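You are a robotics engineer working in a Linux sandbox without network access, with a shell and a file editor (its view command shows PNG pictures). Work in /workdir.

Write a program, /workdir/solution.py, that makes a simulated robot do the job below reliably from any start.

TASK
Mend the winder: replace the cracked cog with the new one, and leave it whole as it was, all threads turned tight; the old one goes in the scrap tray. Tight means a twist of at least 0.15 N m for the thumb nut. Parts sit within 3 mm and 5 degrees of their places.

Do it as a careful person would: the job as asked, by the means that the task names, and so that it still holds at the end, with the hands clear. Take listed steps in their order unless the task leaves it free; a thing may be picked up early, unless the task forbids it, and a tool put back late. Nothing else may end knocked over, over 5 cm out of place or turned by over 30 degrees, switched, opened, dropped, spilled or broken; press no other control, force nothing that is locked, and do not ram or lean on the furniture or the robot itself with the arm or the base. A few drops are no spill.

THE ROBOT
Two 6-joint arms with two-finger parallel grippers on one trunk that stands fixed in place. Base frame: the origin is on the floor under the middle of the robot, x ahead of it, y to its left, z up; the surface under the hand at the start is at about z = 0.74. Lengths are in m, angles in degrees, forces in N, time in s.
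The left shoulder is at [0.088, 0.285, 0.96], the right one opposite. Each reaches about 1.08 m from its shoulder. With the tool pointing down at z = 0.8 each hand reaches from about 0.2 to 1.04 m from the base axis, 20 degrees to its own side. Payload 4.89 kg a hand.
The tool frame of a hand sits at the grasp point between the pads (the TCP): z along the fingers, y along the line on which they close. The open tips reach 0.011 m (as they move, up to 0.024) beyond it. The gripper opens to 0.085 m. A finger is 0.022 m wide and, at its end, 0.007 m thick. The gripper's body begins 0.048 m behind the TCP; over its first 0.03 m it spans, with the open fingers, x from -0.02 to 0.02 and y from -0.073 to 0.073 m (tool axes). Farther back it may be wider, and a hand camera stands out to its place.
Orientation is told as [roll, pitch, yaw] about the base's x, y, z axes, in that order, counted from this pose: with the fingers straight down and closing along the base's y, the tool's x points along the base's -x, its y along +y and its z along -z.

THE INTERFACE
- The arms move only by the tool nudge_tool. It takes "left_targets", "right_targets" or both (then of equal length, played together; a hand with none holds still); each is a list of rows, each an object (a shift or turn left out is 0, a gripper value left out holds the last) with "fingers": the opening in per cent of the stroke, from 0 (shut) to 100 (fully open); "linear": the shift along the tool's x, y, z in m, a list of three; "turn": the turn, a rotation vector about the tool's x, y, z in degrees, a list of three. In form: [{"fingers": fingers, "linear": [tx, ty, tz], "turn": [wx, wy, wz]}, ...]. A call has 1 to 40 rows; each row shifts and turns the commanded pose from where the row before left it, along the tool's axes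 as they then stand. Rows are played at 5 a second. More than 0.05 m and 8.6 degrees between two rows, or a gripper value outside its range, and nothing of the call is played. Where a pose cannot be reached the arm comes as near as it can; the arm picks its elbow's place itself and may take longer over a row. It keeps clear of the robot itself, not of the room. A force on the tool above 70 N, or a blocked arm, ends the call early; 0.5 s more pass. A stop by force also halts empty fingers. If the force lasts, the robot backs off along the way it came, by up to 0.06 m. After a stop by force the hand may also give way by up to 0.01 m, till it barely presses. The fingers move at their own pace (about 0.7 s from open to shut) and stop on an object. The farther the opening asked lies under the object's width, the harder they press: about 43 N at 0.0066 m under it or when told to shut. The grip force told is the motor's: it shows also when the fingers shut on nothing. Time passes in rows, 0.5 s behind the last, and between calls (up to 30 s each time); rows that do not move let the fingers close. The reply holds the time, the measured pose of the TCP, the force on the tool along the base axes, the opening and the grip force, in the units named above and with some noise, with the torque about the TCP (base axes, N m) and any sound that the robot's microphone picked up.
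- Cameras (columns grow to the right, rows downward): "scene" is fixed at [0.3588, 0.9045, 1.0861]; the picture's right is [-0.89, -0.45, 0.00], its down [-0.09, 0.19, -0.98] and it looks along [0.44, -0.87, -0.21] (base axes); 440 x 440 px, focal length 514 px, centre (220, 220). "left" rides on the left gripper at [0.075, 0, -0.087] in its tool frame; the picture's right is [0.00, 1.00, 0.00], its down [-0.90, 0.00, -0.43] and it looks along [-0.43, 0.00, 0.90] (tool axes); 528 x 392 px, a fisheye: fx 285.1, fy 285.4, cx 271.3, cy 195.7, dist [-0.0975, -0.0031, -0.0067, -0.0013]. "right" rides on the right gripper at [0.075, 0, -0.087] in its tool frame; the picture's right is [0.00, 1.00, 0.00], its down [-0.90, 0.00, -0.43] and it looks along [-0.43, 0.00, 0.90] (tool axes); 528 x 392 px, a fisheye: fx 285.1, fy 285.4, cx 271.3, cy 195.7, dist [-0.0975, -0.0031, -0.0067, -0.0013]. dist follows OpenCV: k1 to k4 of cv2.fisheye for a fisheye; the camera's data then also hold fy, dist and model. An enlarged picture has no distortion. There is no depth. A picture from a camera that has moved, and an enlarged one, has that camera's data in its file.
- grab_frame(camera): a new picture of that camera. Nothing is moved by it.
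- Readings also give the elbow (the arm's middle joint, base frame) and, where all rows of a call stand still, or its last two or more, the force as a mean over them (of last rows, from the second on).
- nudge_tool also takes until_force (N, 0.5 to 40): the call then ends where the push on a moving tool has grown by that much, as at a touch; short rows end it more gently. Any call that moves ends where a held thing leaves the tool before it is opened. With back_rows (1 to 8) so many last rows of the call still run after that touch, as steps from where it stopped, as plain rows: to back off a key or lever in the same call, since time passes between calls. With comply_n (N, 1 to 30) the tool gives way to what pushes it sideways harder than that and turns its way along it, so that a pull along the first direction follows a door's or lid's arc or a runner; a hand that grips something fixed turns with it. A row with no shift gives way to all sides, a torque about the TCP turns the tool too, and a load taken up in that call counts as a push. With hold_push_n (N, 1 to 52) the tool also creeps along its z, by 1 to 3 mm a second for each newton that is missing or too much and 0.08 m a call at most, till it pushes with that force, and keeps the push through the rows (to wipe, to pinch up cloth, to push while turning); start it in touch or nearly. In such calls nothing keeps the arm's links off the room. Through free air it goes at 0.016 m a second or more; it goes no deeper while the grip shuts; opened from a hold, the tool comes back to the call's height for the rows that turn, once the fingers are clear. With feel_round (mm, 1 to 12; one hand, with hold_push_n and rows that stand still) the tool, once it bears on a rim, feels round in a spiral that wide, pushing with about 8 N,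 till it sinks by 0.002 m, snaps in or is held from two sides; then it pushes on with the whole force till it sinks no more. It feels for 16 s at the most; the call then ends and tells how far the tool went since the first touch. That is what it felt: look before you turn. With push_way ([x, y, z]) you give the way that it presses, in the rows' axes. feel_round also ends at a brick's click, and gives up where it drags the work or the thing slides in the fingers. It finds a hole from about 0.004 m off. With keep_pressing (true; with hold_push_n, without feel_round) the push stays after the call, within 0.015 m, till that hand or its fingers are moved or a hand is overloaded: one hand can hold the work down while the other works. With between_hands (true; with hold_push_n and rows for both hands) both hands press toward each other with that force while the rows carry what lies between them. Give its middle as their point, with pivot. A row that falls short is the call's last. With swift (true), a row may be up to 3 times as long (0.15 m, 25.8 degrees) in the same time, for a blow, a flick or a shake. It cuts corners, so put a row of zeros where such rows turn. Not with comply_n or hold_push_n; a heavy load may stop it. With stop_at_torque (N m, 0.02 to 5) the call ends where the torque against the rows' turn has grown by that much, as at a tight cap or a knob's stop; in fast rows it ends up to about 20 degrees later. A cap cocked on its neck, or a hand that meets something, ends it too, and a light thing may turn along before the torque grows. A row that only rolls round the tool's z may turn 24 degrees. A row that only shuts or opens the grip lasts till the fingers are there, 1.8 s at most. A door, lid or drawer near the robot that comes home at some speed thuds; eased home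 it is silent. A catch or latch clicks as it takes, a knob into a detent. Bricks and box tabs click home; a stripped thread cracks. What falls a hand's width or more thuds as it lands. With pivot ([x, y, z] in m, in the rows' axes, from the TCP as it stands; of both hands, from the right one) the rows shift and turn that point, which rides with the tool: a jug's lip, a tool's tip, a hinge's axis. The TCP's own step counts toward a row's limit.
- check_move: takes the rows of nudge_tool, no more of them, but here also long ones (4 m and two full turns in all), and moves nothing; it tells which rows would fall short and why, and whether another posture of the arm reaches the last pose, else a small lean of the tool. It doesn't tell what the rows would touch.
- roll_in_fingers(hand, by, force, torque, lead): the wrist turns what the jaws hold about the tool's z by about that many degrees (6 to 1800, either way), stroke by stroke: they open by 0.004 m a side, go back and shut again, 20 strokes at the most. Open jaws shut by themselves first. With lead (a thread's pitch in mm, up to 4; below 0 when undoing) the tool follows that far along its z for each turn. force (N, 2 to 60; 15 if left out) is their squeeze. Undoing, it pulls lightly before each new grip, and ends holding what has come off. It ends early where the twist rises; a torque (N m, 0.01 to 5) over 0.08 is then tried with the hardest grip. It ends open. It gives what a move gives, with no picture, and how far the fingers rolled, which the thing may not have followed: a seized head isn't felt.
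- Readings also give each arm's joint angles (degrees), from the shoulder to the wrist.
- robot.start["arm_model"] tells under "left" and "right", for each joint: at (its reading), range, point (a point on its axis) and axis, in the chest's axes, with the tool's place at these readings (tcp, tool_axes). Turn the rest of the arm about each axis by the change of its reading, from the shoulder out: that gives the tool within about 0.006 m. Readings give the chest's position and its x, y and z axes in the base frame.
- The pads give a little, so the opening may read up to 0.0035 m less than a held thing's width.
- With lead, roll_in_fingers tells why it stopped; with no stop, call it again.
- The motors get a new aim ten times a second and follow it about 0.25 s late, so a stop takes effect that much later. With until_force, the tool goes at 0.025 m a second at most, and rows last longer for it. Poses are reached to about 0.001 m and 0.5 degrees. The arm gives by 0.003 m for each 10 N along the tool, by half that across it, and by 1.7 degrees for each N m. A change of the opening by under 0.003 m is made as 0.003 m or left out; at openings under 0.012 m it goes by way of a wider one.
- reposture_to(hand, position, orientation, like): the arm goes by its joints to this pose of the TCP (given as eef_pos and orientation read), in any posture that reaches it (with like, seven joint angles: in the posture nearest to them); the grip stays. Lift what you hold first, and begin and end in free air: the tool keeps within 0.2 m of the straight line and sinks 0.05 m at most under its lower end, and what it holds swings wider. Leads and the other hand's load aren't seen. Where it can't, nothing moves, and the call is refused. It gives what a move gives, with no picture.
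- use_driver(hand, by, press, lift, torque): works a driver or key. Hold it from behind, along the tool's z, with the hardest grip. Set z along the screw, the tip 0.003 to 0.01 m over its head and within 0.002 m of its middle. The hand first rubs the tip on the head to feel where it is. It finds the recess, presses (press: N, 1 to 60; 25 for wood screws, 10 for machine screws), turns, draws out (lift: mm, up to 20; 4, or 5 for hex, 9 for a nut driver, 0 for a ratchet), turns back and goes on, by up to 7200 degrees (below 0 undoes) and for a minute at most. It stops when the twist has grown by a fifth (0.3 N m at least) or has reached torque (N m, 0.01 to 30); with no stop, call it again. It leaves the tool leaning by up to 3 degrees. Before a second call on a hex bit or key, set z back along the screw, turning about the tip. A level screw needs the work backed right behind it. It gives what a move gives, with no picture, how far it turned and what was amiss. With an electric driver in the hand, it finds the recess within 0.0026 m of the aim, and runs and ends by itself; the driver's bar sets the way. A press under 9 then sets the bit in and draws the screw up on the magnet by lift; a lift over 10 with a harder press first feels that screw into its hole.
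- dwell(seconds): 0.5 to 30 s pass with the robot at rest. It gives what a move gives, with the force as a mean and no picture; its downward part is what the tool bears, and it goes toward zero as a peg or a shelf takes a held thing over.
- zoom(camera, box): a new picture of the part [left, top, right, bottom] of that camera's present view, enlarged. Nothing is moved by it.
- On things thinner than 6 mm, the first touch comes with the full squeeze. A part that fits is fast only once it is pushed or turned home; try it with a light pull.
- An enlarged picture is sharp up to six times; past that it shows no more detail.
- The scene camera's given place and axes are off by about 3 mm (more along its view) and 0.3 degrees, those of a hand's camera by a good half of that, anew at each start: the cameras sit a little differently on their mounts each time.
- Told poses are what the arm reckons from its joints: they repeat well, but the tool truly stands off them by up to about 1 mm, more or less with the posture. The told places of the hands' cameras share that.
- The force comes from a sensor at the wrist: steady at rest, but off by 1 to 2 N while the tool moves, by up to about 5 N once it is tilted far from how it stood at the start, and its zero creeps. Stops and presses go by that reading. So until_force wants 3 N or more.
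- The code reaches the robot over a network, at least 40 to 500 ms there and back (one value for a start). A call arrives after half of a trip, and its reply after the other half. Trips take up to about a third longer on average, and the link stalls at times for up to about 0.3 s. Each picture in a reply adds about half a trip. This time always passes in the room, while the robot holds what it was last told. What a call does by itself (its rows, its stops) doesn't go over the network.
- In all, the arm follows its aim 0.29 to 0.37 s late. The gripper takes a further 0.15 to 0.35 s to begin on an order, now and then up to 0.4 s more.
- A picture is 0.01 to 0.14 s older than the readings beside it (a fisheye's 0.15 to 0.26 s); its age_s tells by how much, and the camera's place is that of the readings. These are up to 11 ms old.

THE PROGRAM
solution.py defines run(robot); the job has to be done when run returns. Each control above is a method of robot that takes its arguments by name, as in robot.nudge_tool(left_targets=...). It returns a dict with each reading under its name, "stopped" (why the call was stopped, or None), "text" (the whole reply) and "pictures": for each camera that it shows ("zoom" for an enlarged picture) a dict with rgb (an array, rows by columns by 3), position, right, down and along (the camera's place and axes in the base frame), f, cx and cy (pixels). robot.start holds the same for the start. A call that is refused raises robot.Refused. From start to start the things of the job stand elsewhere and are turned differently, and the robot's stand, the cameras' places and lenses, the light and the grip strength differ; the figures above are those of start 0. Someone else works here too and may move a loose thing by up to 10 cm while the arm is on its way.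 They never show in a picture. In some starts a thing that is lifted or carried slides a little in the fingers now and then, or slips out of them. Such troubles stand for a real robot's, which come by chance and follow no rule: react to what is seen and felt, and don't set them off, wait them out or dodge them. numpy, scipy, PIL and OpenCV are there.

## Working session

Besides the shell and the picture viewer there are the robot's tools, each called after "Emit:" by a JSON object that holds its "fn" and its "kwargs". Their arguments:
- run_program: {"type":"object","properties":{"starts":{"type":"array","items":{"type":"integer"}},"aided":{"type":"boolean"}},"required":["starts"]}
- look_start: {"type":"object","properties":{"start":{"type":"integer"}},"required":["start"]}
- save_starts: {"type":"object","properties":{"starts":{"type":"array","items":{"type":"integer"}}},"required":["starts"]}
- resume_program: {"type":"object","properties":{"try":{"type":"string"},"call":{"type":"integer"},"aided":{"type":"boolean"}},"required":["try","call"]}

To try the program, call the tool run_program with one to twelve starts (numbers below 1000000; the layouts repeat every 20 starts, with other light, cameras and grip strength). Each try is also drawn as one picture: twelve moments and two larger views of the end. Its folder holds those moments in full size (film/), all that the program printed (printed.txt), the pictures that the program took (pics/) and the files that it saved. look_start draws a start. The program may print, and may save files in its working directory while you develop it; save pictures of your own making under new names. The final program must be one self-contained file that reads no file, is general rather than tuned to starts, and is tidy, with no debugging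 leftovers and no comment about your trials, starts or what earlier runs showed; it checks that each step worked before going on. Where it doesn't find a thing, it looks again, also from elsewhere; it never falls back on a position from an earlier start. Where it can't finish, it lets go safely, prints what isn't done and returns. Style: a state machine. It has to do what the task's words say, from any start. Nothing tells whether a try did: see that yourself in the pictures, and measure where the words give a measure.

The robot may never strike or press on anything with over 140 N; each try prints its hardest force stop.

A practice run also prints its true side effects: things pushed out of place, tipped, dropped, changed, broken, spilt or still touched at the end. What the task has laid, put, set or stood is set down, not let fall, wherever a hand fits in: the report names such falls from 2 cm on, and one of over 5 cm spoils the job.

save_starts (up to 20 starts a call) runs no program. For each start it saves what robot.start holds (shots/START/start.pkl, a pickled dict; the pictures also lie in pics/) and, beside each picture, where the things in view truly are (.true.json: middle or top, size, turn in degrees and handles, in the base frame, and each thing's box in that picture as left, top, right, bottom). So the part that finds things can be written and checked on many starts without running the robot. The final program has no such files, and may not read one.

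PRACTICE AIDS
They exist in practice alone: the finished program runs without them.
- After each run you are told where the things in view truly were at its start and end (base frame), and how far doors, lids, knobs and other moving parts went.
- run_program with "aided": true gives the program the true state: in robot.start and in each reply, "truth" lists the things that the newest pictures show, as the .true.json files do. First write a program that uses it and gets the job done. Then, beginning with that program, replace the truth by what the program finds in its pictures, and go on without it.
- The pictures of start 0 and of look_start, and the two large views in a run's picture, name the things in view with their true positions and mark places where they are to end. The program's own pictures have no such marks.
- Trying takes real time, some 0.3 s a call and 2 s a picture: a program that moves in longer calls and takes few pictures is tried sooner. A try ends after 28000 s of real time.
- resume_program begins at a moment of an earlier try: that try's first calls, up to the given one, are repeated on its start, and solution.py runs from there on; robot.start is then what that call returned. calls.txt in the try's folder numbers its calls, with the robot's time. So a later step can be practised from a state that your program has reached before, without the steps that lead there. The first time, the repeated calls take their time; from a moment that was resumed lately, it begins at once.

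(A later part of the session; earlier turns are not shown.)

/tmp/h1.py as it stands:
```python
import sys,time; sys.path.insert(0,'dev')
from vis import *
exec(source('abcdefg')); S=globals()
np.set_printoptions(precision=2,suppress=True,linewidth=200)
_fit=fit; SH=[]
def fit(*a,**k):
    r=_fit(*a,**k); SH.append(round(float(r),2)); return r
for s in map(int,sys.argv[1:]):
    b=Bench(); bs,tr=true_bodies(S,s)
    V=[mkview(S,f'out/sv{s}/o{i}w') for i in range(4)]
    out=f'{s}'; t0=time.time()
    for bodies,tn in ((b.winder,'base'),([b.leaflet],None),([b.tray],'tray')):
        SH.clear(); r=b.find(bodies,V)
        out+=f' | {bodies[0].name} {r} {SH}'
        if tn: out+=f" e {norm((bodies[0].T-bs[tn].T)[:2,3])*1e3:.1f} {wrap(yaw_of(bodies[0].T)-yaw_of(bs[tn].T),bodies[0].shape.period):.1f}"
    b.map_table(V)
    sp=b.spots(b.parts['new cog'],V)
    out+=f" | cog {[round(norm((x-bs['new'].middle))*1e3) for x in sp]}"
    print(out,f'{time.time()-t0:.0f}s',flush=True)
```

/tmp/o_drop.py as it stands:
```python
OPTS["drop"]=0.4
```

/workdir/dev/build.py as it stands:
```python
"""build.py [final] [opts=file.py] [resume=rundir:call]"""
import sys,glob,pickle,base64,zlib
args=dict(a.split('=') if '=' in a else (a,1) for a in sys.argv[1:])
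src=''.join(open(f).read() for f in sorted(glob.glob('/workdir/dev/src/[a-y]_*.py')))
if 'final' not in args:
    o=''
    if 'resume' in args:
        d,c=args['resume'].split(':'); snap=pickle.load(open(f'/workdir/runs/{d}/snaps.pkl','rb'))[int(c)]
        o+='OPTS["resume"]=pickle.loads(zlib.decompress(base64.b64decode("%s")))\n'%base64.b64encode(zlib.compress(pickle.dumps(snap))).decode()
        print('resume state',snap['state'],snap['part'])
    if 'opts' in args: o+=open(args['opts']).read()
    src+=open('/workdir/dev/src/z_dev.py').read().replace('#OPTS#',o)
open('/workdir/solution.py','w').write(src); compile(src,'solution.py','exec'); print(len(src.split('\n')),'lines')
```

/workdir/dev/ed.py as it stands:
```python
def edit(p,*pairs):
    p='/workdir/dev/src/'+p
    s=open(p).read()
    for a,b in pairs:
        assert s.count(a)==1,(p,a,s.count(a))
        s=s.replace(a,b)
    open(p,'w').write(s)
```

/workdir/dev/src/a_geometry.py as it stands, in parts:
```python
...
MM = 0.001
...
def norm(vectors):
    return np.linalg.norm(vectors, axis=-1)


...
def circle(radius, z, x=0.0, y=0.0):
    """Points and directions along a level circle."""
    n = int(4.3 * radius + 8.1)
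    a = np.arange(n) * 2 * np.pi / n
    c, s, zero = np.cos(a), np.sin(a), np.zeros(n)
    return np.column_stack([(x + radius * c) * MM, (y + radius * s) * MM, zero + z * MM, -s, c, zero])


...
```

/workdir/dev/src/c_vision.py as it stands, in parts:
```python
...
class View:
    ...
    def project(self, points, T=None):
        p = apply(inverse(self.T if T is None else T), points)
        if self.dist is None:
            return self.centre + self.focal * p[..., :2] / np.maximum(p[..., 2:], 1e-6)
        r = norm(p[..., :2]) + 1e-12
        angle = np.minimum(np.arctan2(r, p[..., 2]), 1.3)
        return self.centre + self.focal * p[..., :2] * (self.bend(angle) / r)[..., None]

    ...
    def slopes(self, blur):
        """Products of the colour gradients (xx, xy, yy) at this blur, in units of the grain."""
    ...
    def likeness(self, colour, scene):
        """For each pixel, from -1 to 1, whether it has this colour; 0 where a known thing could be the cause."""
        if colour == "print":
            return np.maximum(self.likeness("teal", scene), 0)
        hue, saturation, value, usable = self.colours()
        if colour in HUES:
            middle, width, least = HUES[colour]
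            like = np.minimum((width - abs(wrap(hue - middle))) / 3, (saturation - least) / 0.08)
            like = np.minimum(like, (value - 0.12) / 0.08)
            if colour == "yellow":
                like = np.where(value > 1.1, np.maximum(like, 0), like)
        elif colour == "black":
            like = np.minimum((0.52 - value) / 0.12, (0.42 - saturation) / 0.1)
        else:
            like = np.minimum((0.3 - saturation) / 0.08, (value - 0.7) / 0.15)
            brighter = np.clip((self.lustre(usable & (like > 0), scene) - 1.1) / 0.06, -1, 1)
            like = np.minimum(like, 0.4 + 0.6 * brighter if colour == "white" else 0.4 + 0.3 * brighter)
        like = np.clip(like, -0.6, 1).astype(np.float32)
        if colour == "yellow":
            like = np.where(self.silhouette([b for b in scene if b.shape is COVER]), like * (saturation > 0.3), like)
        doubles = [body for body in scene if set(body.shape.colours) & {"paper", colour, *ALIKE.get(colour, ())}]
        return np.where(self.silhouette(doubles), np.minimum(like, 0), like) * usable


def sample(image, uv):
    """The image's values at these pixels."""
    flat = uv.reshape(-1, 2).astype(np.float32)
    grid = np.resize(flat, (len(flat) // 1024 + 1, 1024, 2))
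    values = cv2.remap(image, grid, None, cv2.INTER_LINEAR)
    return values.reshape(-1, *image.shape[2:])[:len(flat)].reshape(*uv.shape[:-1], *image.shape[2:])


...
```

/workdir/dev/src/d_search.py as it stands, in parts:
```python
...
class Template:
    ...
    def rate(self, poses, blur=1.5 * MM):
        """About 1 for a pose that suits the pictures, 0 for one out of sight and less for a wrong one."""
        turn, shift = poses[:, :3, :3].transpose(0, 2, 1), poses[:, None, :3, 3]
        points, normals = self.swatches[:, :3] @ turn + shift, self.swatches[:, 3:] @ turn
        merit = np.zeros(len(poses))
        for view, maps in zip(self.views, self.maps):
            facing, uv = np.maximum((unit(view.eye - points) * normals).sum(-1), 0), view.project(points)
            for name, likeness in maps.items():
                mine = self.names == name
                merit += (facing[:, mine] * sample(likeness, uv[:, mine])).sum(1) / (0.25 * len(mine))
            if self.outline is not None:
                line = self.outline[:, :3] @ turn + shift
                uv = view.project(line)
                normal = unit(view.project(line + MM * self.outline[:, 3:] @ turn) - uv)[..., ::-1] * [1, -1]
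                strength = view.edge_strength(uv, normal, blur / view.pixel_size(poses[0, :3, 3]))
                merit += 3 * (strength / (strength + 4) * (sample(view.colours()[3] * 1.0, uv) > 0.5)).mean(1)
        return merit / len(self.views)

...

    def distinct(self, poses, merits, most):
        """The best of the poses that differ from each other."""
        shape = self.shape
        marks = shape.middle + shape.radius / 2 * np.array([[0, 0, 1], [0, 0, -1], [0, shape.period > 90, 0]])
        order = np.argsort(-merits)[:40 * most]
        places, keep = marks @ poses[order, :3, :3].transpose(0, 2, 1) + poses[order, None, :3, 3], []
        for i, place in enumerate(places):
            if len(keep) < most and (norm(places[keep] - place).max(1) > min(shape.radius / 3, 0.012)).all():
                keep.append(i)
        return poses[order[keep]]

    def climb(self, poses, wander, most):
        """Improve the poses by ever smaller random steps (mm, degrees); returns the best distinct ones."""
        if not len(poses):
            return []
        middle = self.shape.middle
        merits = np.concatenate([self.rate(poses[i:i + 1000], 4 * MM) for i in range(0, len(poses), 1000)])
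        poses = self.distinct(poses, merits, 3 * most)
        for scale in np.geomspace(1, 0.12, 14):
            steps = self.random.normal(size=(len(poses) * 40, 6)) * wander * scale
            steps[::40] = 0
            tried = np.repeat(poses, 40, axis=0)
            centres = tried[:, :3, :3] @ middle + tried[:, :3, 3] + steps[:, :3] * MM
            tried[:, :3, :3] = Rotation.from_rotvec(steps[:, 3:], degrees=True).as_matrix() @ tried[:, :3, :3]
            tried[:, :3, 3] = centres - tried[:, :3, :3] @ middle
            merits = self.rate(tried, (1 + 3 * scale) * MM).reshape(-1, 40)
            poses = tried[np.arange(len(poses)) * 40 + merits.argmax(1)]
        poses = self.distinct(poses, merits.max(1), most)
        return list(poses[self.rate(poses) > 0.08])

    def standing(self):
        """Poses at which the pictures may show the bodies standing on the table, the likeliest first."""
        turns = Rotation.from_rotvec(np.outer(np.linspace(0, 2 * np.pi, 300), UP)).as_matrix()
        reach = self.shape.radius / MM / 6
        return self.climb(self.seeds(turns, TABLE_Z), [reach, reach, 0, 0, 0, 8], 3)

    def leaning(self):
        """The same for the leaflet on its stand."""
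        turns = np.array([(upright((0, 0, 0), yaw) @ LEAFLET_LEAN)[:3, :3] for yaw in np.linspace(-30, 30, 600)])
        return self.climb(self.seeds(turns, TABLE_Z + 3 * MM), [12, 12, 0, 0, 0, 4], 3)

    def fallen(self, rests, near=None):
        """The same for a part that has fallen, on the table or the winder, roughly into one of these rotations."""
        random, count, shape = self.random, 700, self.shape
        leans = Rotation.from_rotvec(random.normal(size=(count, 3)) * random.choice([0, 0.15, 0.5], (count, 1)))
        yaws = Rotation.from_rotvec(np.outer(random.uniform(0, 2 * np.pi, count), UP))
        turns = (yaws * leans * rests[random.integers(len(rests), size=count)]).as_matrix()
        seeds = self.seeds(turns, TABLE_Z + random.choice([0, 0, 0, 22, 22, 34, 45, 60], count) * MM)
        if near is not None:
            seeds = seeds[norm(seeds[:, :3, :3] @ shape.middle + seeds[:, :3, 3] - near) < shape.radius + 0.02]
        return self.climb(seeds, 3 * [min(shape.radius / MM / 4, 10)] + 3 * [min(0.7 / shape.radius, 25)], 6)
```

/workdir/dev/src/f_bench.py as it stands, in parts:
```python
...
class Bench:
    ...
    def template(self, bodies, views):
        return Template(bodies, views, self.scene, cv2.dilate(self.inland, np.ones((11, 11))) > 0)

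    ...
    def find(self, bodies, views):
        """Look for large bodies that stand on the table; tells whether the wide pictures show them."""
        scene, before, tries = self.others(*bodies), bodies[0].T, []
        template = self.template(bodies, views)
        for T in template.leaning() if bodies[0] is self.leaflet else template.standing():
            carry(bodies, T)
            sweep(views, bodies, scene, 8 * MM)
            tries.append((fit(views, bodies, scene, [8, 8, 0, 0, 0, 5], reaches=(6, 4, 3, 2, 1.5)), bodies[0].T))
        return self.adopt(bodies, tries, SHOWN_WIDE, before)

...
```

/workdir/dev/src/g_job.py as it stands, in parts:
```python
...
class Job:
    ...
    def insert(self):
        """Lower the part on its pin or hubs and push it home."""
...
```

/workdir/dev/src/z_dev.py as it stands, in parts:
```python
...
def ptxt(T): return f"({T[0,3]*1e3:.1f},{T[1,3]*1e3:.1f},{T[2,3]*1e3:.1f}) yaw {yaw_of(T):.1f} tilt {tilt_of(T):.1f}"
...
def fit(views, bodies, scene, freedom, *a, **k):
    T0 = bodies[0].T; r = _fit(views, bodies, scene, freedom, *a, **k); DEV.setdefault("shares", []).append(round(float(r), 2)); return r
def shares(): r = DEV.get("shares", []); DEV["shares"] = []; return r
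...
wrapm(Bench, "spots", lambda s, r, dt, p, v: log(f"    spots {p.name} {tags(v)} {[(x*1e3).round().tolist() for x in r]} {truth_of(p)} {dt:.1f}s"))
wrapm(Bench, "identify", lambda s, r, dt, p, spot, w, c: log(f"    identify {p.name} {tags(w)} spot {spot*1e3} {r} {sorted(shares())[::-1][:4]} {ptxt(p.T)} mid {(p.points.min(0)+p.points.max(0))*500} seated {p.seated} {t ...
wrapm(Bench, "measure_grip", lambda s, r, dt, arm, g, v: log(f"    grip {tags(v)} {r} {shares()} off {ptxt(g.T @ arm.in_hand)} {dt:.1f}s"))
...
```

View /tmp/m.png

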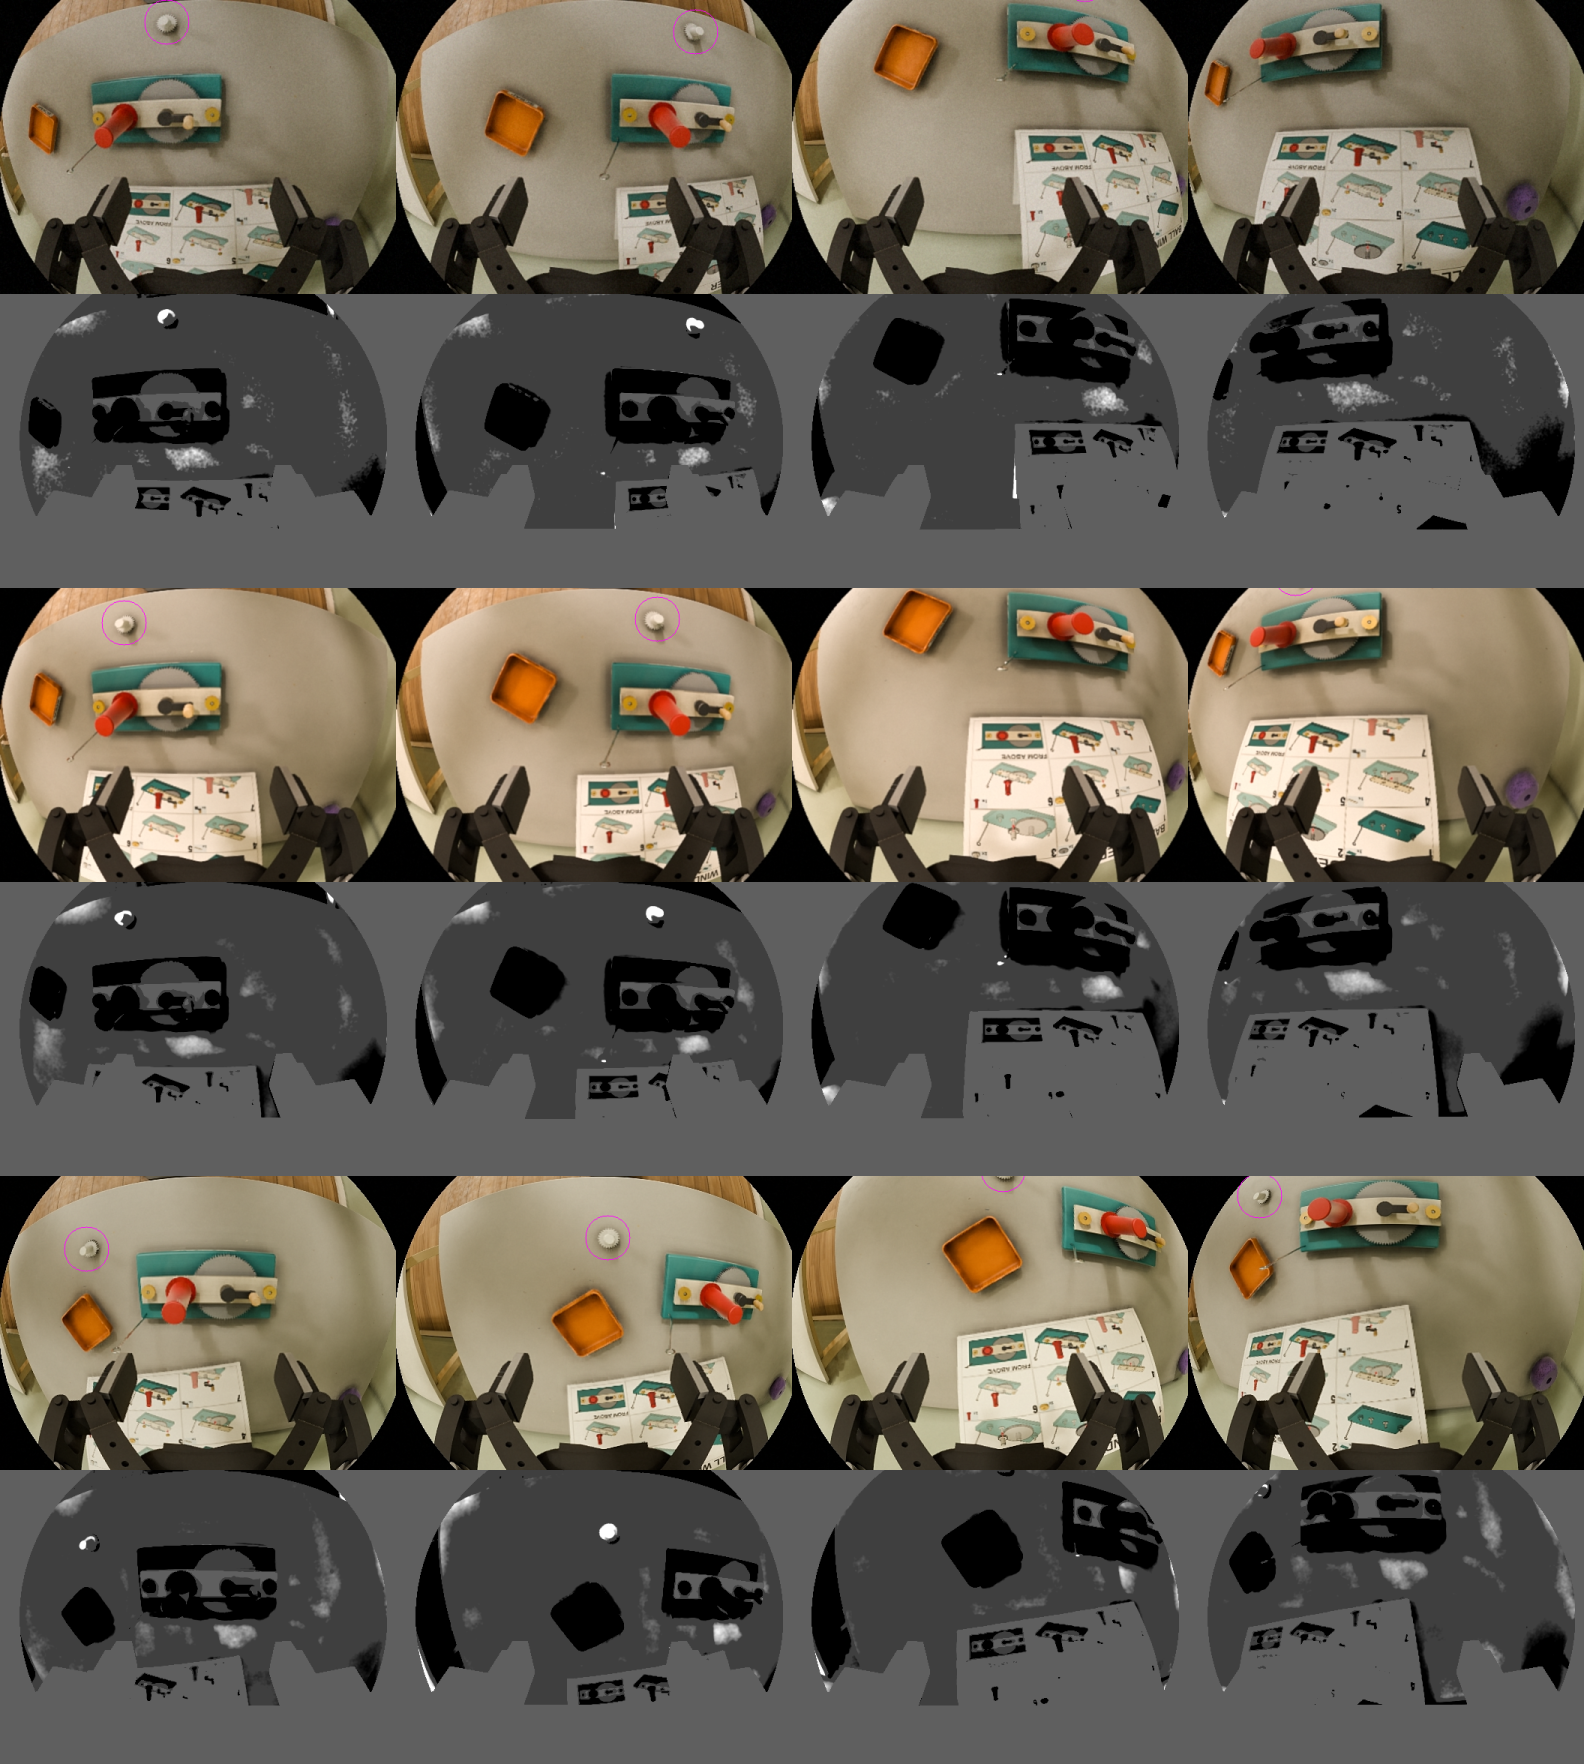

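```bash
cd /workdir; cat > /tmp/e.py <<'E'
import sys; sys.path.insert(0,'dev'); from ed import edit
edit('c_vision.py',('''            like = np.minimum(like, 0.4 + 0.6 * brighter if colour == "white" else 0.4 + 0.3 * brighter)
''','''            crisp = cv2.dilate(np.sqrt(self.slopes(1.5)[..., ::2].sum(2)), np.ones((15, 15))) / 3 - 1
            like = np.minimum(like, np.minimum(0.4 + 0.6 * brighter, crisp) if colour == "white" else 0.4 + 0.3 * brighter)
'''))
edit('d_search.py',('''    def distinct(self, poses, merits, most):
        """The best of the poses that differ from each other."""
        shape = self.shape
        marks = shape.middle + shape.radius / 2 * np.array([[0, 0, 1], [0, 0, -1], [0, shape.period > 90, 0]])
        order = np.argsort(-merits)[:40 * most]
        places, keep = marks @ poses[order, :3, :3].transpose(0, 2, 1) + poses[order, None, :3, 3], []
        for i, place in enumerate(places):
            if len(keep) < most and (norm(places[keep] - place).max(1) > min(shape.radius / 3, 0.012)).all():
                keep.append(i)
        return poses[order[keep]]
''','''    def distinct(self, poses, merits, most, crowd):
        """The best of the poses that differ from each other, no more than `crowd` of them in one place."""
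        shape, keep = self.shape, []
        marks = shape.middle + shape.radius / 2 * np.array([[0, 0, 1], [0, 0, -1], [0, shape.period > 90, 0]])
        places = marks @ poses[:, :3, :3].transpose(0, 2, 1) + poses[:, None, :3, 3]
        for i in np.argsort(-merits):
            gaps = norm(places[keep] - places[i]).max(1)
            if (gaps > min(shape.radius / 3, 0.012)).all() and np.sum(gaps < 2 * shape.radius) < crowd:
                keep.append(i)
                if len(keep) == most:
                    break
        return poses[keep]
'''),
('''    def climb(self, poses, wander, most):''','''    def climb(self, poses, wander, most, crowd):'''),
('''self.distinct(poses, merits, 3 * most)''','''self.distinct(poses, merits, 3 * most, 3 * crowd)'''),
('''self.distinct(poses, merits.max(1), most)''','''self.distinct(poses, merits.max(1), most, crowd)'''),
('''[reach, reach, 0, 0, 0, 8], 3)''','''[reach, reach, 0, 0, 0, 8], 4, 2)'''),
('''[12, 12, 0, 0, 0, 4], 3)''','''[12, 12, 0, 0, 0, 4], 3, 3)'''),
('''        return self.climb(seeds, 3 * [min(shape.radius / MM / 4, 10)] + 3 * [min(0.7 / shape.radius, 25)], 6)''',
'''        wander = 3 * [min(shape.radius / MM / 4, 10)] + 3 * [min(0.7 / shape.radius, 25)]
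        return self.climb(seeds, wander, 6, 1 if near is None else 6)'''))
E
python3 /tmp/e.py; export OMP_NUM_THREADS=1 OPENBLAS_NUM_THREADS=1; (python3 /tmp/h1.py 0 1 2 3 4 5 6 7 8 9 > /tmp/h1a.txt 2>&1 &  python3 /tmp/h1.py 10 11 12 13 14 15 16 17 18 19 > /tmp/h1b.txt 2>&1; wait); cat /tmp/h1a.txt /tmp/h1b.txt
```

```text
0 | winder True [0.49, 0.19] e 1.2 0.0 | leaflet True [0.9] | tray True [0.4, 0.36, 0.41] e 435.6 -34.6 | cog [4, 368, 1013, 933, 873] 18s
1 | winder True [0.56, 0.2] e 1.8 -0.1 | leaflet True [0.95] | tray True [0.42, 0.33, 0.28] e 0.8 -0.7 | cog [5, 337, 932, 888, 903, 798, 334] 19s
2 | winder True [0.73, 0.23] e 1.9 0.1 | leaflet True [0.86, 0.57] | tray True [0.6, 0.56, 0.66] e 505.4 30.2 | cog [4, 1068, 1119, 1000, 949, 687, 1100] 19s
3 | winder True [0.55] e 1.7 0.1 | leaflet True [0.87, 0.66] | tray True [0.47, 0.3, 0.25] e 5.5 -0.9 | cog [6, 834, 792, 717, 742, 335, 799] 18s
4 | winder True [0.45] e 2.8 -0.1 | leaflet True [0.82] | tray True [0.48, 0.24, 0.25] e 3.0 0.3 | cog [5] 18s
5 | winder True [0.68, 0.22] e 0.7 0.1 | leaflet True [0.97] | tray True [0.46, 0.44, 0.24] e 1.6 -0.9 | cog [5, 815, 745, 869, 778, 712, 803] 19s
6 | winder True [0.66] e 2.8 -0.0 | leaflet True [0.97] | tray True [0.51, 0.76, 0.62, 0.63] e 445.1 31.2 | cog [9, 1050, 997, 933, 857, 372] 21s
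7 | winder True [0.47, 0.17] e 3.1 -0.1 | leaflet True [0.87] | tray True [0.45, 0.21] e 7.2 -1.1 | cog [5, 478, 664] 21s
8 | winder True [0.65] e 0.6 0.1 | leaflet True [0.97] | tray True [0.52, 0.37, 0.28] e 3.3 -0.6 | cog [5, 521, 1000, 474, 490, 945] 19s
9 | winder True [0.6] e 1.7 -0.1 | leaflet True [0.96] | tray True [0.59, 0.22, 0.13] e 4.9 -0.8 | cog [2, 467, 440, 408] 16s
10 | winder True [0.71] e 1.7 -0.1 | leaflet True [0.96] | tray True [0.56, 0.22, 0.29] e 1.9 -0.6 | cog [3, 865, 767, 867, 830, 833, 904] 18s
11 | winder True [0.55] e 2.5 -0.1 | leaflet True [0.92] | tray True [0.47, 0.24, 0.34] e 1.2 -1.3 | cog [8, 325, 347, 294, 628, 404] 16s
12 | winder True [0.52, 0.17] e 3.8 0.1 | leaflet True [0.9] | tray True [0.49, 0.28, 0.28] e 2.1 -0.6 | cog [10, 277, 306, 237] 20s
13 | winder True [0.67] e 2.2 0.1 | leaflet True [0.98] | tray True [0.51] e 3.6 0.0 | cog [7, 361, 316, 283, 718] 19s
14 | winder True [0.62, 0.22] e 2.5 -0.1 | leaflet True [0.82] | tray True [0.53, 0.36, 0.25] e 1.2 -0.8 | cog [8, 320, 273, 638, 728, 620] 19s
15 | winder True [0.51, 0.18] e 1.8 0.1 | leaflet True [0.8] | tray True [0.49, 0.69, 0.6] e 636.0 6.1 | cog [6, 799, 749, 682, 613, 227] 19s
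16 | winder True [0.62, 0.2] e 4.0 0.1 | leaflet True [0.89] | tray True [0.56] e 5.7 -0.7 | cog [452, 3, 554, 532, 503, 642] 18s
17 | winder True [0.6, 0.21] e 1.9 0.0 | leaflet True [0.95] | tray True [0.38, 0.41, 0.41] e 311.5 12.3 | cog [3, 835, 686, 778, 746, 792, 801, 283] 21s
18 | winder True [0.63] e 3.0 0.0 | leaflet True [0.83] | tray True [0.54, 0.38, 0.33] e 4.0 -1.1 | cog [6, 713, 818, 749, 639, 669] 18s
19 | winder True [0.65, 0.2] e 3.0 -0.0 | leaflet True [0.98] | tray True [0.47, 0.42, 0.3] e 2.6 -0.6 | cog [3, 1010, 846, 488, 795, 886] 19s
```

```bash
cd /workdir; cat > /tmp/e.py <<'E'
import sys; sys.path.insert(0,'dev'); from ed import edit
edit('d_search.py',('''        merit = np.zeros(len(poses))
        for view, maps in zip(self.views, self.maps):
''','''        merit, middles = np.zeros(len(poses)), self.shape.middle @ turn + shift[:, 0]
        ring = 1.25 * self.shape.radius * circle(2, 0)[:, 3:]
        for view, maps in zip(self.views, self.maps):
            around = view.project(middles[:, None] + ring @ view.T[:3, :3].T)
'''),
('''/ (0.25 * len(mine))
''','''/ (0.25 * len(mine))
                merit -= np.maximum(sample(likeness, around), 0).mean(1) * mine.mean() * 1.5
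'''))
E
python3 /tmp/e.py; sed -i 's/^_fit=fit; SH=\[\]/_fit=fit; SH=[]; _t=Bench.template\ndef tt(s,*a): TT[0]=_t(s,*a); return TT[0]\nTT=[0]; Bench.template=tt/; s/SH.append(round(float(r),2))/SH.append((round(float(r),2),round(float(TT[0].rate(a[1][0].T[None])[0]),2)))/' /tmp/h1.py; export OMP_NUM_THREADS=1 OPENBLAS_NUM_THREADS=1; (python3 /tmp/h1.py 0 1 2 3 4 5 6 7 8 9 > /tmp/h1a.txt 2>&1 &  python3 /tmp/h1.py 10 11 12 13 14 15 16 17 18 19 > /tmp/h1b.txt 2>&1; wait); cat /tmp/h1a.txt /tmp/h1b.txt
```

```text
0 | winder True [(0.49, 0.58), (0.19, 0.22)] e 1.2 0.0 | leaflet True [(0.9, 1.46)] | tray True [(0.39, 1.27), (0.37, 0.08), (0.28, 0.11)] e 2.6 -0.6 | cog [4, 426, 361, 408, 850, 438] 22s
1 | winder True [(0.56, 0.54), (0.2, 0.11)] e 1.8 -0.1 | leaflet True [(0.95, 1.62)] | tray True [(0.43, 1.26), (0.34, 0.11)] e 0.9 -0.8 | cog [5, 337, 929, 876, 919, 796, 336] 23s
2 | winder True [(0.73, 0.7), (0.23, 0.16)] e 1.9 0.1 | leaflet True [(0.86, 1.66), (0.57, 1.15)] | tray True [(0.6, 0.99), (0.62, 0.06), (0.65, -0.02)] e 526.2 29.9 | cog [4, 1064, 1011, 933, 1111, 686] 23s
3 | winder True [(0.55, 0.61)] e 1.7 0.1 | leaflet True [(0.87, 0.83), (0.66, 0.7)] | tray True [(0.47, 0.89), (0.22, 0.16), (0.19, 0.17)] e 5.5 -0.9 | cog [6, 320, 267, 281, 681] 17s
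4 | winder True [(0.45, 0.56)] e 2.8 -0.1 | leaflet True [(0.82, 1.11)] | tray True [(0.48, 0.52), (0.27, 0.09)] e 3.0 0.4 | cog [5] 16s
5 | winder True [(0.68, 0.65)] e 0.7 0.1 | leaflet True [(0.97, 1.95)] | tray True [(0.46, 0.9), (0.4, 0.16), (0.2, 0.07)] e 1.7 -0.8 | cog [6, 715, 785, 743, 612, 708] 20s
6 | winder True [(0.66, 0.65)] e 2.8 -0.0 | leaflet True [(0.97, 1.78)] | tray True [(0.5, 0.93), (0.55, -0.02), (0.61, 0.04)] e 647.3 33.3 | cog [9, 1003, 1040, 917, 969, 868, 365] 20s
7 | winder True [(0.47, 0.6), (0.17, 0.16)] e 3.0 -0.1 | leaflet True [(0.87, 1.53)] | tray True [(0.46, 0.83)] e 7.7 -1.5 | cog [5, 475, 664] 21s
8 | winder True [(0.65, 0.64)] e 0.6 0.1 | leaflet True [(0.97, 1.33)] | tray True [(0.52, 1.13), (0.37, 0.11), (0.18, 0.08), (0.27, 0.09)] e 3.3 -0.6 | cog [5, 510, 986, 895, 469, 947] 17s
9 | winder True [(0.6, 0.61)] e 1.7 -0.1 | leaflet True [(0.96, 0.65)] | tray True [(0.61, 0.93), (0.26, 0.11), (0.13, 0.1), (0.42, 0.1)] e 4.9 -0.8 | cog [2, 433, 400] 18s
10 | winder True [(0.71, 0.64)] e 1.7 -0.1 | leaflet True [(0.96, 1.69)] | tray True [(0.55, 1.29), (0.59, 0.07), (0.35, 0.07), (0.65, -0.02)] e 434.2 -32.2 | cog [4, 864, 809, 905, 730, 773, 330] 21s
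11 | winder True [(0.55, 0.63)] e 2.5 -0.1 | leaflet True [(0.92, 0.7)] | tray True [(0.47, 1.01), (0.25, 0.16), (0.36, 0.15)] e 1.2 -1.3 | cog [8, 332, 290, 628] 17s
12 | winder True [(0.52, 0.63), (0.17, 0.16)] e 3.8 0.1 | leaflet True [(0.9, 1.47)] | tray True [(0.49, 1.16), (0.28, 0.1), (0.29, 0.1)] e 2.1 -0.5 | cog [7, 271, 229, 244, 306] 21s
13 | winder True [(0.67, 0.63)] e 2.2 0.1 | leaflet True [(0.98, 1.8)] | tray True [(0.51, 0.73)] e 3.6 0.0 | cog [8, 354, 311] 20s
14 | winder True [(0.62, 0.64), (0.22, 0.23)] e 2.5 -0.1 | leaflet True [(0.82, 1.63)] | tray True [(0.53, 0.87), (0.26, 0.03), (0.2, 0.08), (0.25, 0.1)] e 1.2 -0.8 | cog [8, 342, 274, 291, 666, 630] 20s
15 | winder True [(0.51, 0.64), (0.18, 0.15)] e 1.8 0.1 | leaflet True [(0.8, 1.51)] | tray True [(0.49, 0.8), (0.67, -0.02), (0.69, -0.01), (0.6, 0.03)] e 636.0 6.2 | cog [5, 754, 635, 684, 644] 19s
16 | winder True [(0.62, 0.65), (0.2, 0.23)] e 4.0 0.1 | leaflet True [(0.89, 1.38)] | tray True [(0.55, 0.79)] e 5.7 -0.7 | cog [3, 453, 554, 532, 662, 617] 22s
17 | winder True [(0.61, 0.64), (0.2, 0.15)] e 1.9 0.1 | leaflet True [(0.95, 1.53)] | tray True [(0.38, 1.16), (0.36, 0.07)] e 1.4 -0.8 | cog [3, 275, 229, 318, 618, 450] 19s
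18 | winder True [(0.63, 0.71)] e 3.0 0.0 | leaflet True [(0.83, 1.28)] | tray True [(0.53, 0.95), (0.38, 0.08), (0.48, -0.04)] e 4.0 -1.0 | cog [7, 728, 647, 781, 612, 319] 19s
19 | winder True [(0.65, 0.62), (0.2, 0.19)] e 3.0 -0.0 | leaflet True [(0.98, 1.64)] | tray True [(0.47, 1.11), (0.43, 0.08), (0.25, 0.07)] e 2.6 -0.7 | cog [4, 462, 430, 774, 857, 485, 817] 20s
```

```bash
cd /workdir; cat > /tmp/e.py <<'E'
import sys; sys.path.insert(0,'dev'); from ed import edit
edit('f_bench.py',('''            tries.append((fit(views, bodies, scene, [8, 8, 0, 0, 0, 5], reaches=(6, 4, 3, 2, 1.5)), bodies[0].T))
''','''            share = fit(views, bodies, scene, [8, 8, 0, 0, 0, 5], reaches=(6, 4, 3, 2, 1.5))
            if template.rate(bodies[0].T[None])[0] > 0.3:
                tries.append((share, bodies[0].T))
'''))
edit('z_dev.py',('''{sorted(shares())[::-1][:4]} {ptxt(p.T)}''','''{sorted(shares())[::-1][:4]} rate {s.template([p], w).rate(p.T[None])} {ptxt(p.T)}'''))
E
python3 /tmp/e.py; python3 dev/build.py opts=/tmp/o_drop.py
```

```text
1851 lines
```

Emit:
{"fn": "run_program", "kwargs": {"starts": [1,2,6,10,11,16], "aided": true}}

```text
start 1: the program ran to its end; ended at 1656 s after 649 calls; force stops 0; side effects: none; picture: runs/020_start1/film.png
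truly, at the start (base frame, m): large gear middle [0.65, 0.19, 0.785], turned -90.0 degrees; cog middle [0.541, -0.012, 0.761], turned -110.0 degrees; gear cover middle [0.65, 0.16, 0.78], turned -90.0 degrees; yarn core middle [0.65, 0.112, 0.841], turned -90.0 degrees; thumb nut middle [0.65, 0.267, 0.79], turned -90.0 degrees; thumb nut middle [0.65, 0.054, 0.79], turned -90.0 degrees; crank middle [0.65, 0.207, 0.819], turned -90.0 degrees; scrap top [0.675, -0.082, 0.744], turned 101.0 degrees; scrap tray middle [0.675, -0.082, 0.752], turned 101.0 degrees; leaflet middle [0.864, 0.023, 0.873], turned -90.0 degrees
truly, at the end (base frame, m): large gear middle [0.649, 0.19, 0.785], turned -90.0 degrees; cog middle [0.649, 0.112, 0.785], turned -106.0 degrees; gear cover middle [0.649, 0.16, 0.78], turned -90.0 degrees; yarn core middle [0.515, 0.099, 0.787], turned -89.0 degrees; thumb nut middle [0.626, 0.299, 0.745], turned -167.0 degrees; thumb nut middle [0.649, 0.054, 0.79], turned -99.0 degrees; crank middle [0.53, 0.207, 0.764], turned -90.0 degrees; cracked cog middle [0.674, -0.082, 0.765], turned -91.0 degrees; scrap top [0.675, -0.082, 0.744], turned 101.0 degrees
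Stopped, because the tries to fit the left nut did not work. Not done: fit the left nut, fit the core, fit the crank.

start 2: the program ran to its end; ended at 1549 s after 754 calls; force stops 0; side effects: none; picture: runs/020_start2/film.png
truly, at the start (base frame, m): large gear middle [0.65, 0.14, 0.785], turned -90.0 degrees; cog middle [0.482, 0.136, 0.761], turned -85.0 degrees; gear cover middle [0.65, 0.11, 0.78], turned -90.0 degrees; yarn core middle [0.65, 0.062, 0.841], turned -90.0 degrees; thumb nut middle [0.65, 0.217, 0.79], turned -90.0 degrees; thumb nut middle [0.65, 0.004, 0.79], turned -90.0 degrees; crank middle [0.65, 0.157, 0.819], turned -90.0 degrees; scrap top [0.674, -0.224, 0.744], turned -120.0 degrees; scrap tray middle [0.674, -0.224, 0.752], turned -120.0 degrees; winder base middle [0.653, 0.093, 0.811], turned -90.0 degrees
truly, at the end (base frame, m): large gear middle [0.649, 0.14, 0.785], turned -90.0 degrees; gear cover middle [0.65, 0.111, 0.78], turned -90.0 degrees; yarn core middle [0.649, 0.062, 0.841], turned -178.0 degrees; thumb nut middle [0.649, 0.217, 0.79], turned 55.0 degrees; thumb nut middle [0.649, 0.004, 0.79], turned 57.0 degrees; crank middle [0.65, 0.157, 0.819], turned -91.0 degrees; cracked cog middle [0.673, -0.223, 0.765], turned -91.0 degrees; scrap top [0.674, -0.224, 0.744], turned -120.0 degrees

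start 6: the program ran to its end; ended at 1539 s after 624 calls; force stops 0; side effects: none; picture: runs/020_start6/film.png
truly, at the start (base frame, m): large gear middle [0.65, 0.14, 0.785], turned -90.0 degrees; cog middle [0.496, 0.054, 0.761], turned -61.0 degrees; gear cover middle [0.65, 0.11, 0.78], turned -90.0 degrees; yarn core middle [0.65, 0.062, 0.841], turned -90.0 degrees; thumb nut middle [0.65, 0.217, 0.79], turned -90.0 degrees; thumb nut middle [0.65, 0.004, 0.79], turned -90.0 degrees; crank middle [0.65, 0.157, 0.819], turned -90.0 degrees; cracked cog middle [0.65, 0.062, 0.785], turned -90.0 degrees; scrap top [0.626, -0.198, 0.744], turned 147.0 degrees; scrap tray middle [0.626, -0.198, 0.752], turned 147.0 degrees; winder base middle [0.653, 0.093, 0.811], turned -90.0 degrees; leaflet middle [0.928, 0.113, 0.873], turned -89.0 degrees
truly, at the end (base frame, m): large gear middle [0.649, 0.14, 0.785], turned -90.0 degrees; cog middle [0.649, 0.062, 0.785], turned -62.0 degrees; gear cover middle [0.649, 0.11, 0.78], turned -90.0 degrees; yarn core middle [0.515, -0.041, 0.787], turned -90.0 degrees; thumb nut middle [0.639, 0.247, 0.745], turned 37.0 degrees; thumb nut middle [0.648, 0.004, 0.79], turned 60.0 degrees; crank middle [0.53, 0.157, 0.764], turned -90.0 degrees; cracked cog middle [0.626, -0.197, 0.765], turned -91.0 degrees; scrap top [0.626, -0.198, 0.744], turned 147.0 degrees
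Stopped, because the tries to fit the left nut did not work. Not done: fit the left nut, fit the core, fit the crank.

start 10: the program ran to its end; ended at 356 s after 147 calls; force stops 0; side effects: none; picture: runs/020_start10/film.png
truly, at the start (base frame, m): large gear middle [0.65, 0.24, 0.785], turned -90.0 degrees; cog middle [0.561, -0.034, 0.761], turned -178.0 degrees; gear cover middle [0.65, 0.21, 0.78], turned -90.0 degrees; yarn core middle [0.65, 0.162, 0.841], turned -90.0 degrees; thumb nut middle [0.65, 0.317, 0.79], turned -90.0 degrees; thumb nut middle [0.65, 0.104, 0.79], turned -90.0 degrees; crank middle [0.65, 0.257, 0.819], turned -90.0 degrees; scrap top [0.731, -0.074, 0.744], turned 122.0 degrees; scrap tray middle [0.731, -0.074, 0.752], turned 122.0 degrees; winder base middle [0.653, 0.193, 0.811], turned -90.0 degrees
truly, at the end (base frame, m): large gear middle [0.65, 0.24, 0.785], turned -90.0 degrees; cog middle [0.561, -0.034, 0.761], turned -178.0 degrees; gear cover middle [0.65, 0.21, 0.78], turned -90.0 degrees; yarn core middle [0.516, 0.148, 0.787], turned -90.0 degrees; thumb nut middle [0.572, 0.346, 0.752], turned 90.0 degrees; thumb nut middle [0.65, 0.104, 0.79], turned -90.0 degrees; crank middle [0.53, 0.257, 0.764], turned -90.0 degrees; cracked cog middle [0.65, 0.162, 0.785], turned -90.0 degrees; scrap top [0.731, -0.074, 0.744], turned 122.0 degrees
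Stopped, because there is no free place for the left nut. Not done: take off the left nut, take off the right nut, take off the cover, scrap the old cog, fit the new cog, fit the cover, fit the right nut, fit the left nut, fit the core, fit the crank.

start 11: the program ran to its end; ended at 2667 s after 1082 calls; force stops 0; side effects: none; picture: runs/020_start11/film.png
truly, at the start (base frame, m): large gear middle [0.75, 0.14, 0.785], turned -90.0 degrees; cog middle [0.63, -0.111, 0.761], turned 146.0 degrees; gear cover middle [0.75, 0.11, 0.78], turned -90.0 degrees; yarn core middle [0.75, 0.062, 0.841], turned -90.0 degrees; thumb nut middle [0.75, 0.217, 0.79], turned -90.0 degrees; thumb nut middle [0.75, 0.004, 0.79], turned -90.0 degrees; crank middle [0.75, 0.157, 0.819], turned -90.0 degrees; cracked cog middle [0.75, 0.062, 0.785], turned -90.0 degrees; scrap top [0.8, -0.163, 0.744], turned 179.0 degrees; scrap tray middle [0.8, -0.163, 0.752], turned 179.0 degrees; winder base middle [0.753, 0.093, 0.811], turned -90.0 degrees
truly, at the end (base frame, m): large gear middle [0.749, 0.14, 0.785], turned -90.0 degrees; cog middle [0.749, 0.061, 0.785], turned 149.0 degrees; gear cover middle [0.749, 0.11, 0.78], turned -90.0 degrees; yarn core middle [0.748, 0.061, 0.841], turned -90.0 degrees; thumb nut middle [0.749, 0.217, 0.79], turned 61.0 degrees; thumb nut middle [0.749, 0.004, 0.79], turned 57.0 degrees; crank middle [0.632, 0.133, 0.751], turned -90.0 degrees; cracked cog middle [0.799, -0.163, 0.765], turned -82.0 degrees; scrap top [0.8, -0.163, 0.744], turned 179.0 degrees
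Stopped, because the tries to fit the crank did not work. Not done: fit the crank.

start 16: the program ran to its end; ended at 420 s after 178 calls; force stops 0; side effects: none; picture: runs/020_start16/film.png
truly, at the start (base frame, m): large gear middle [0.65, 0.14, 0.785], turned -90.0 degrees; cog middle [0.497, -0.062, 0.761], turned -28.0 degrees; gear cover middle [0.65, 0.11, 0.78], turned -90.0 degrees; yarn core middle [0.65, 0.062, 0.841], turned -90.0 degrees; thumb nut middle [0.65, 0.217, 0.79], turned -90.0 degrees; thumb nut middle [0.65, 0.004, 0.79], turned -90.0 degrees; crank middle [0.65, 0.157, 0.819], turned -90.0 degrees; cracked cog middle [0.65, 0.062, 0.785], turned -90.0 degrees; scrap top [0.614, -0.145, 0.744], turned -15.0 degrees; scrap tray middle [0.614, -0.145, 0.752], turned -15.0 degrees; winder base middle [0.653, 0.093, 0.811], turned -90.0 degrees
truly, at the end (base frame, m): large gear middle [0.65, 0.14, 0.785], turned -90.0 degrees; cog middle [0.497, -0.062, 0.761], turned -28.0 degrees; gear cover middle [0.65, 0.11, 0.78], turned -90.0 degrees; yarn core middle [0.559, 0.069, 0.771], turned -103.0 degrees; thumb nut middle [0.65, 0.217, 0.79], turned -90.0 degrees; thumb nut middle [0.65, 0.004, 0.79], turned -90.0 degrees; crank middle [0.524, 0.156, 0.764], turned -71.0 degrees; cracked cog middle [0.65, 0.062, 0.785], turned -90.0 degrees; scrap top [0.614, -0.145, 0.744], turned -15.0 degrees
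Stopped, because the core was not found. Not done: take off the core, take off the left nut, take off the right nut, take off the cover, scrap the old cog, fit the new cog, fit the cover, fit the right nut, fit the left nut, fit the core, fit the crank.
```

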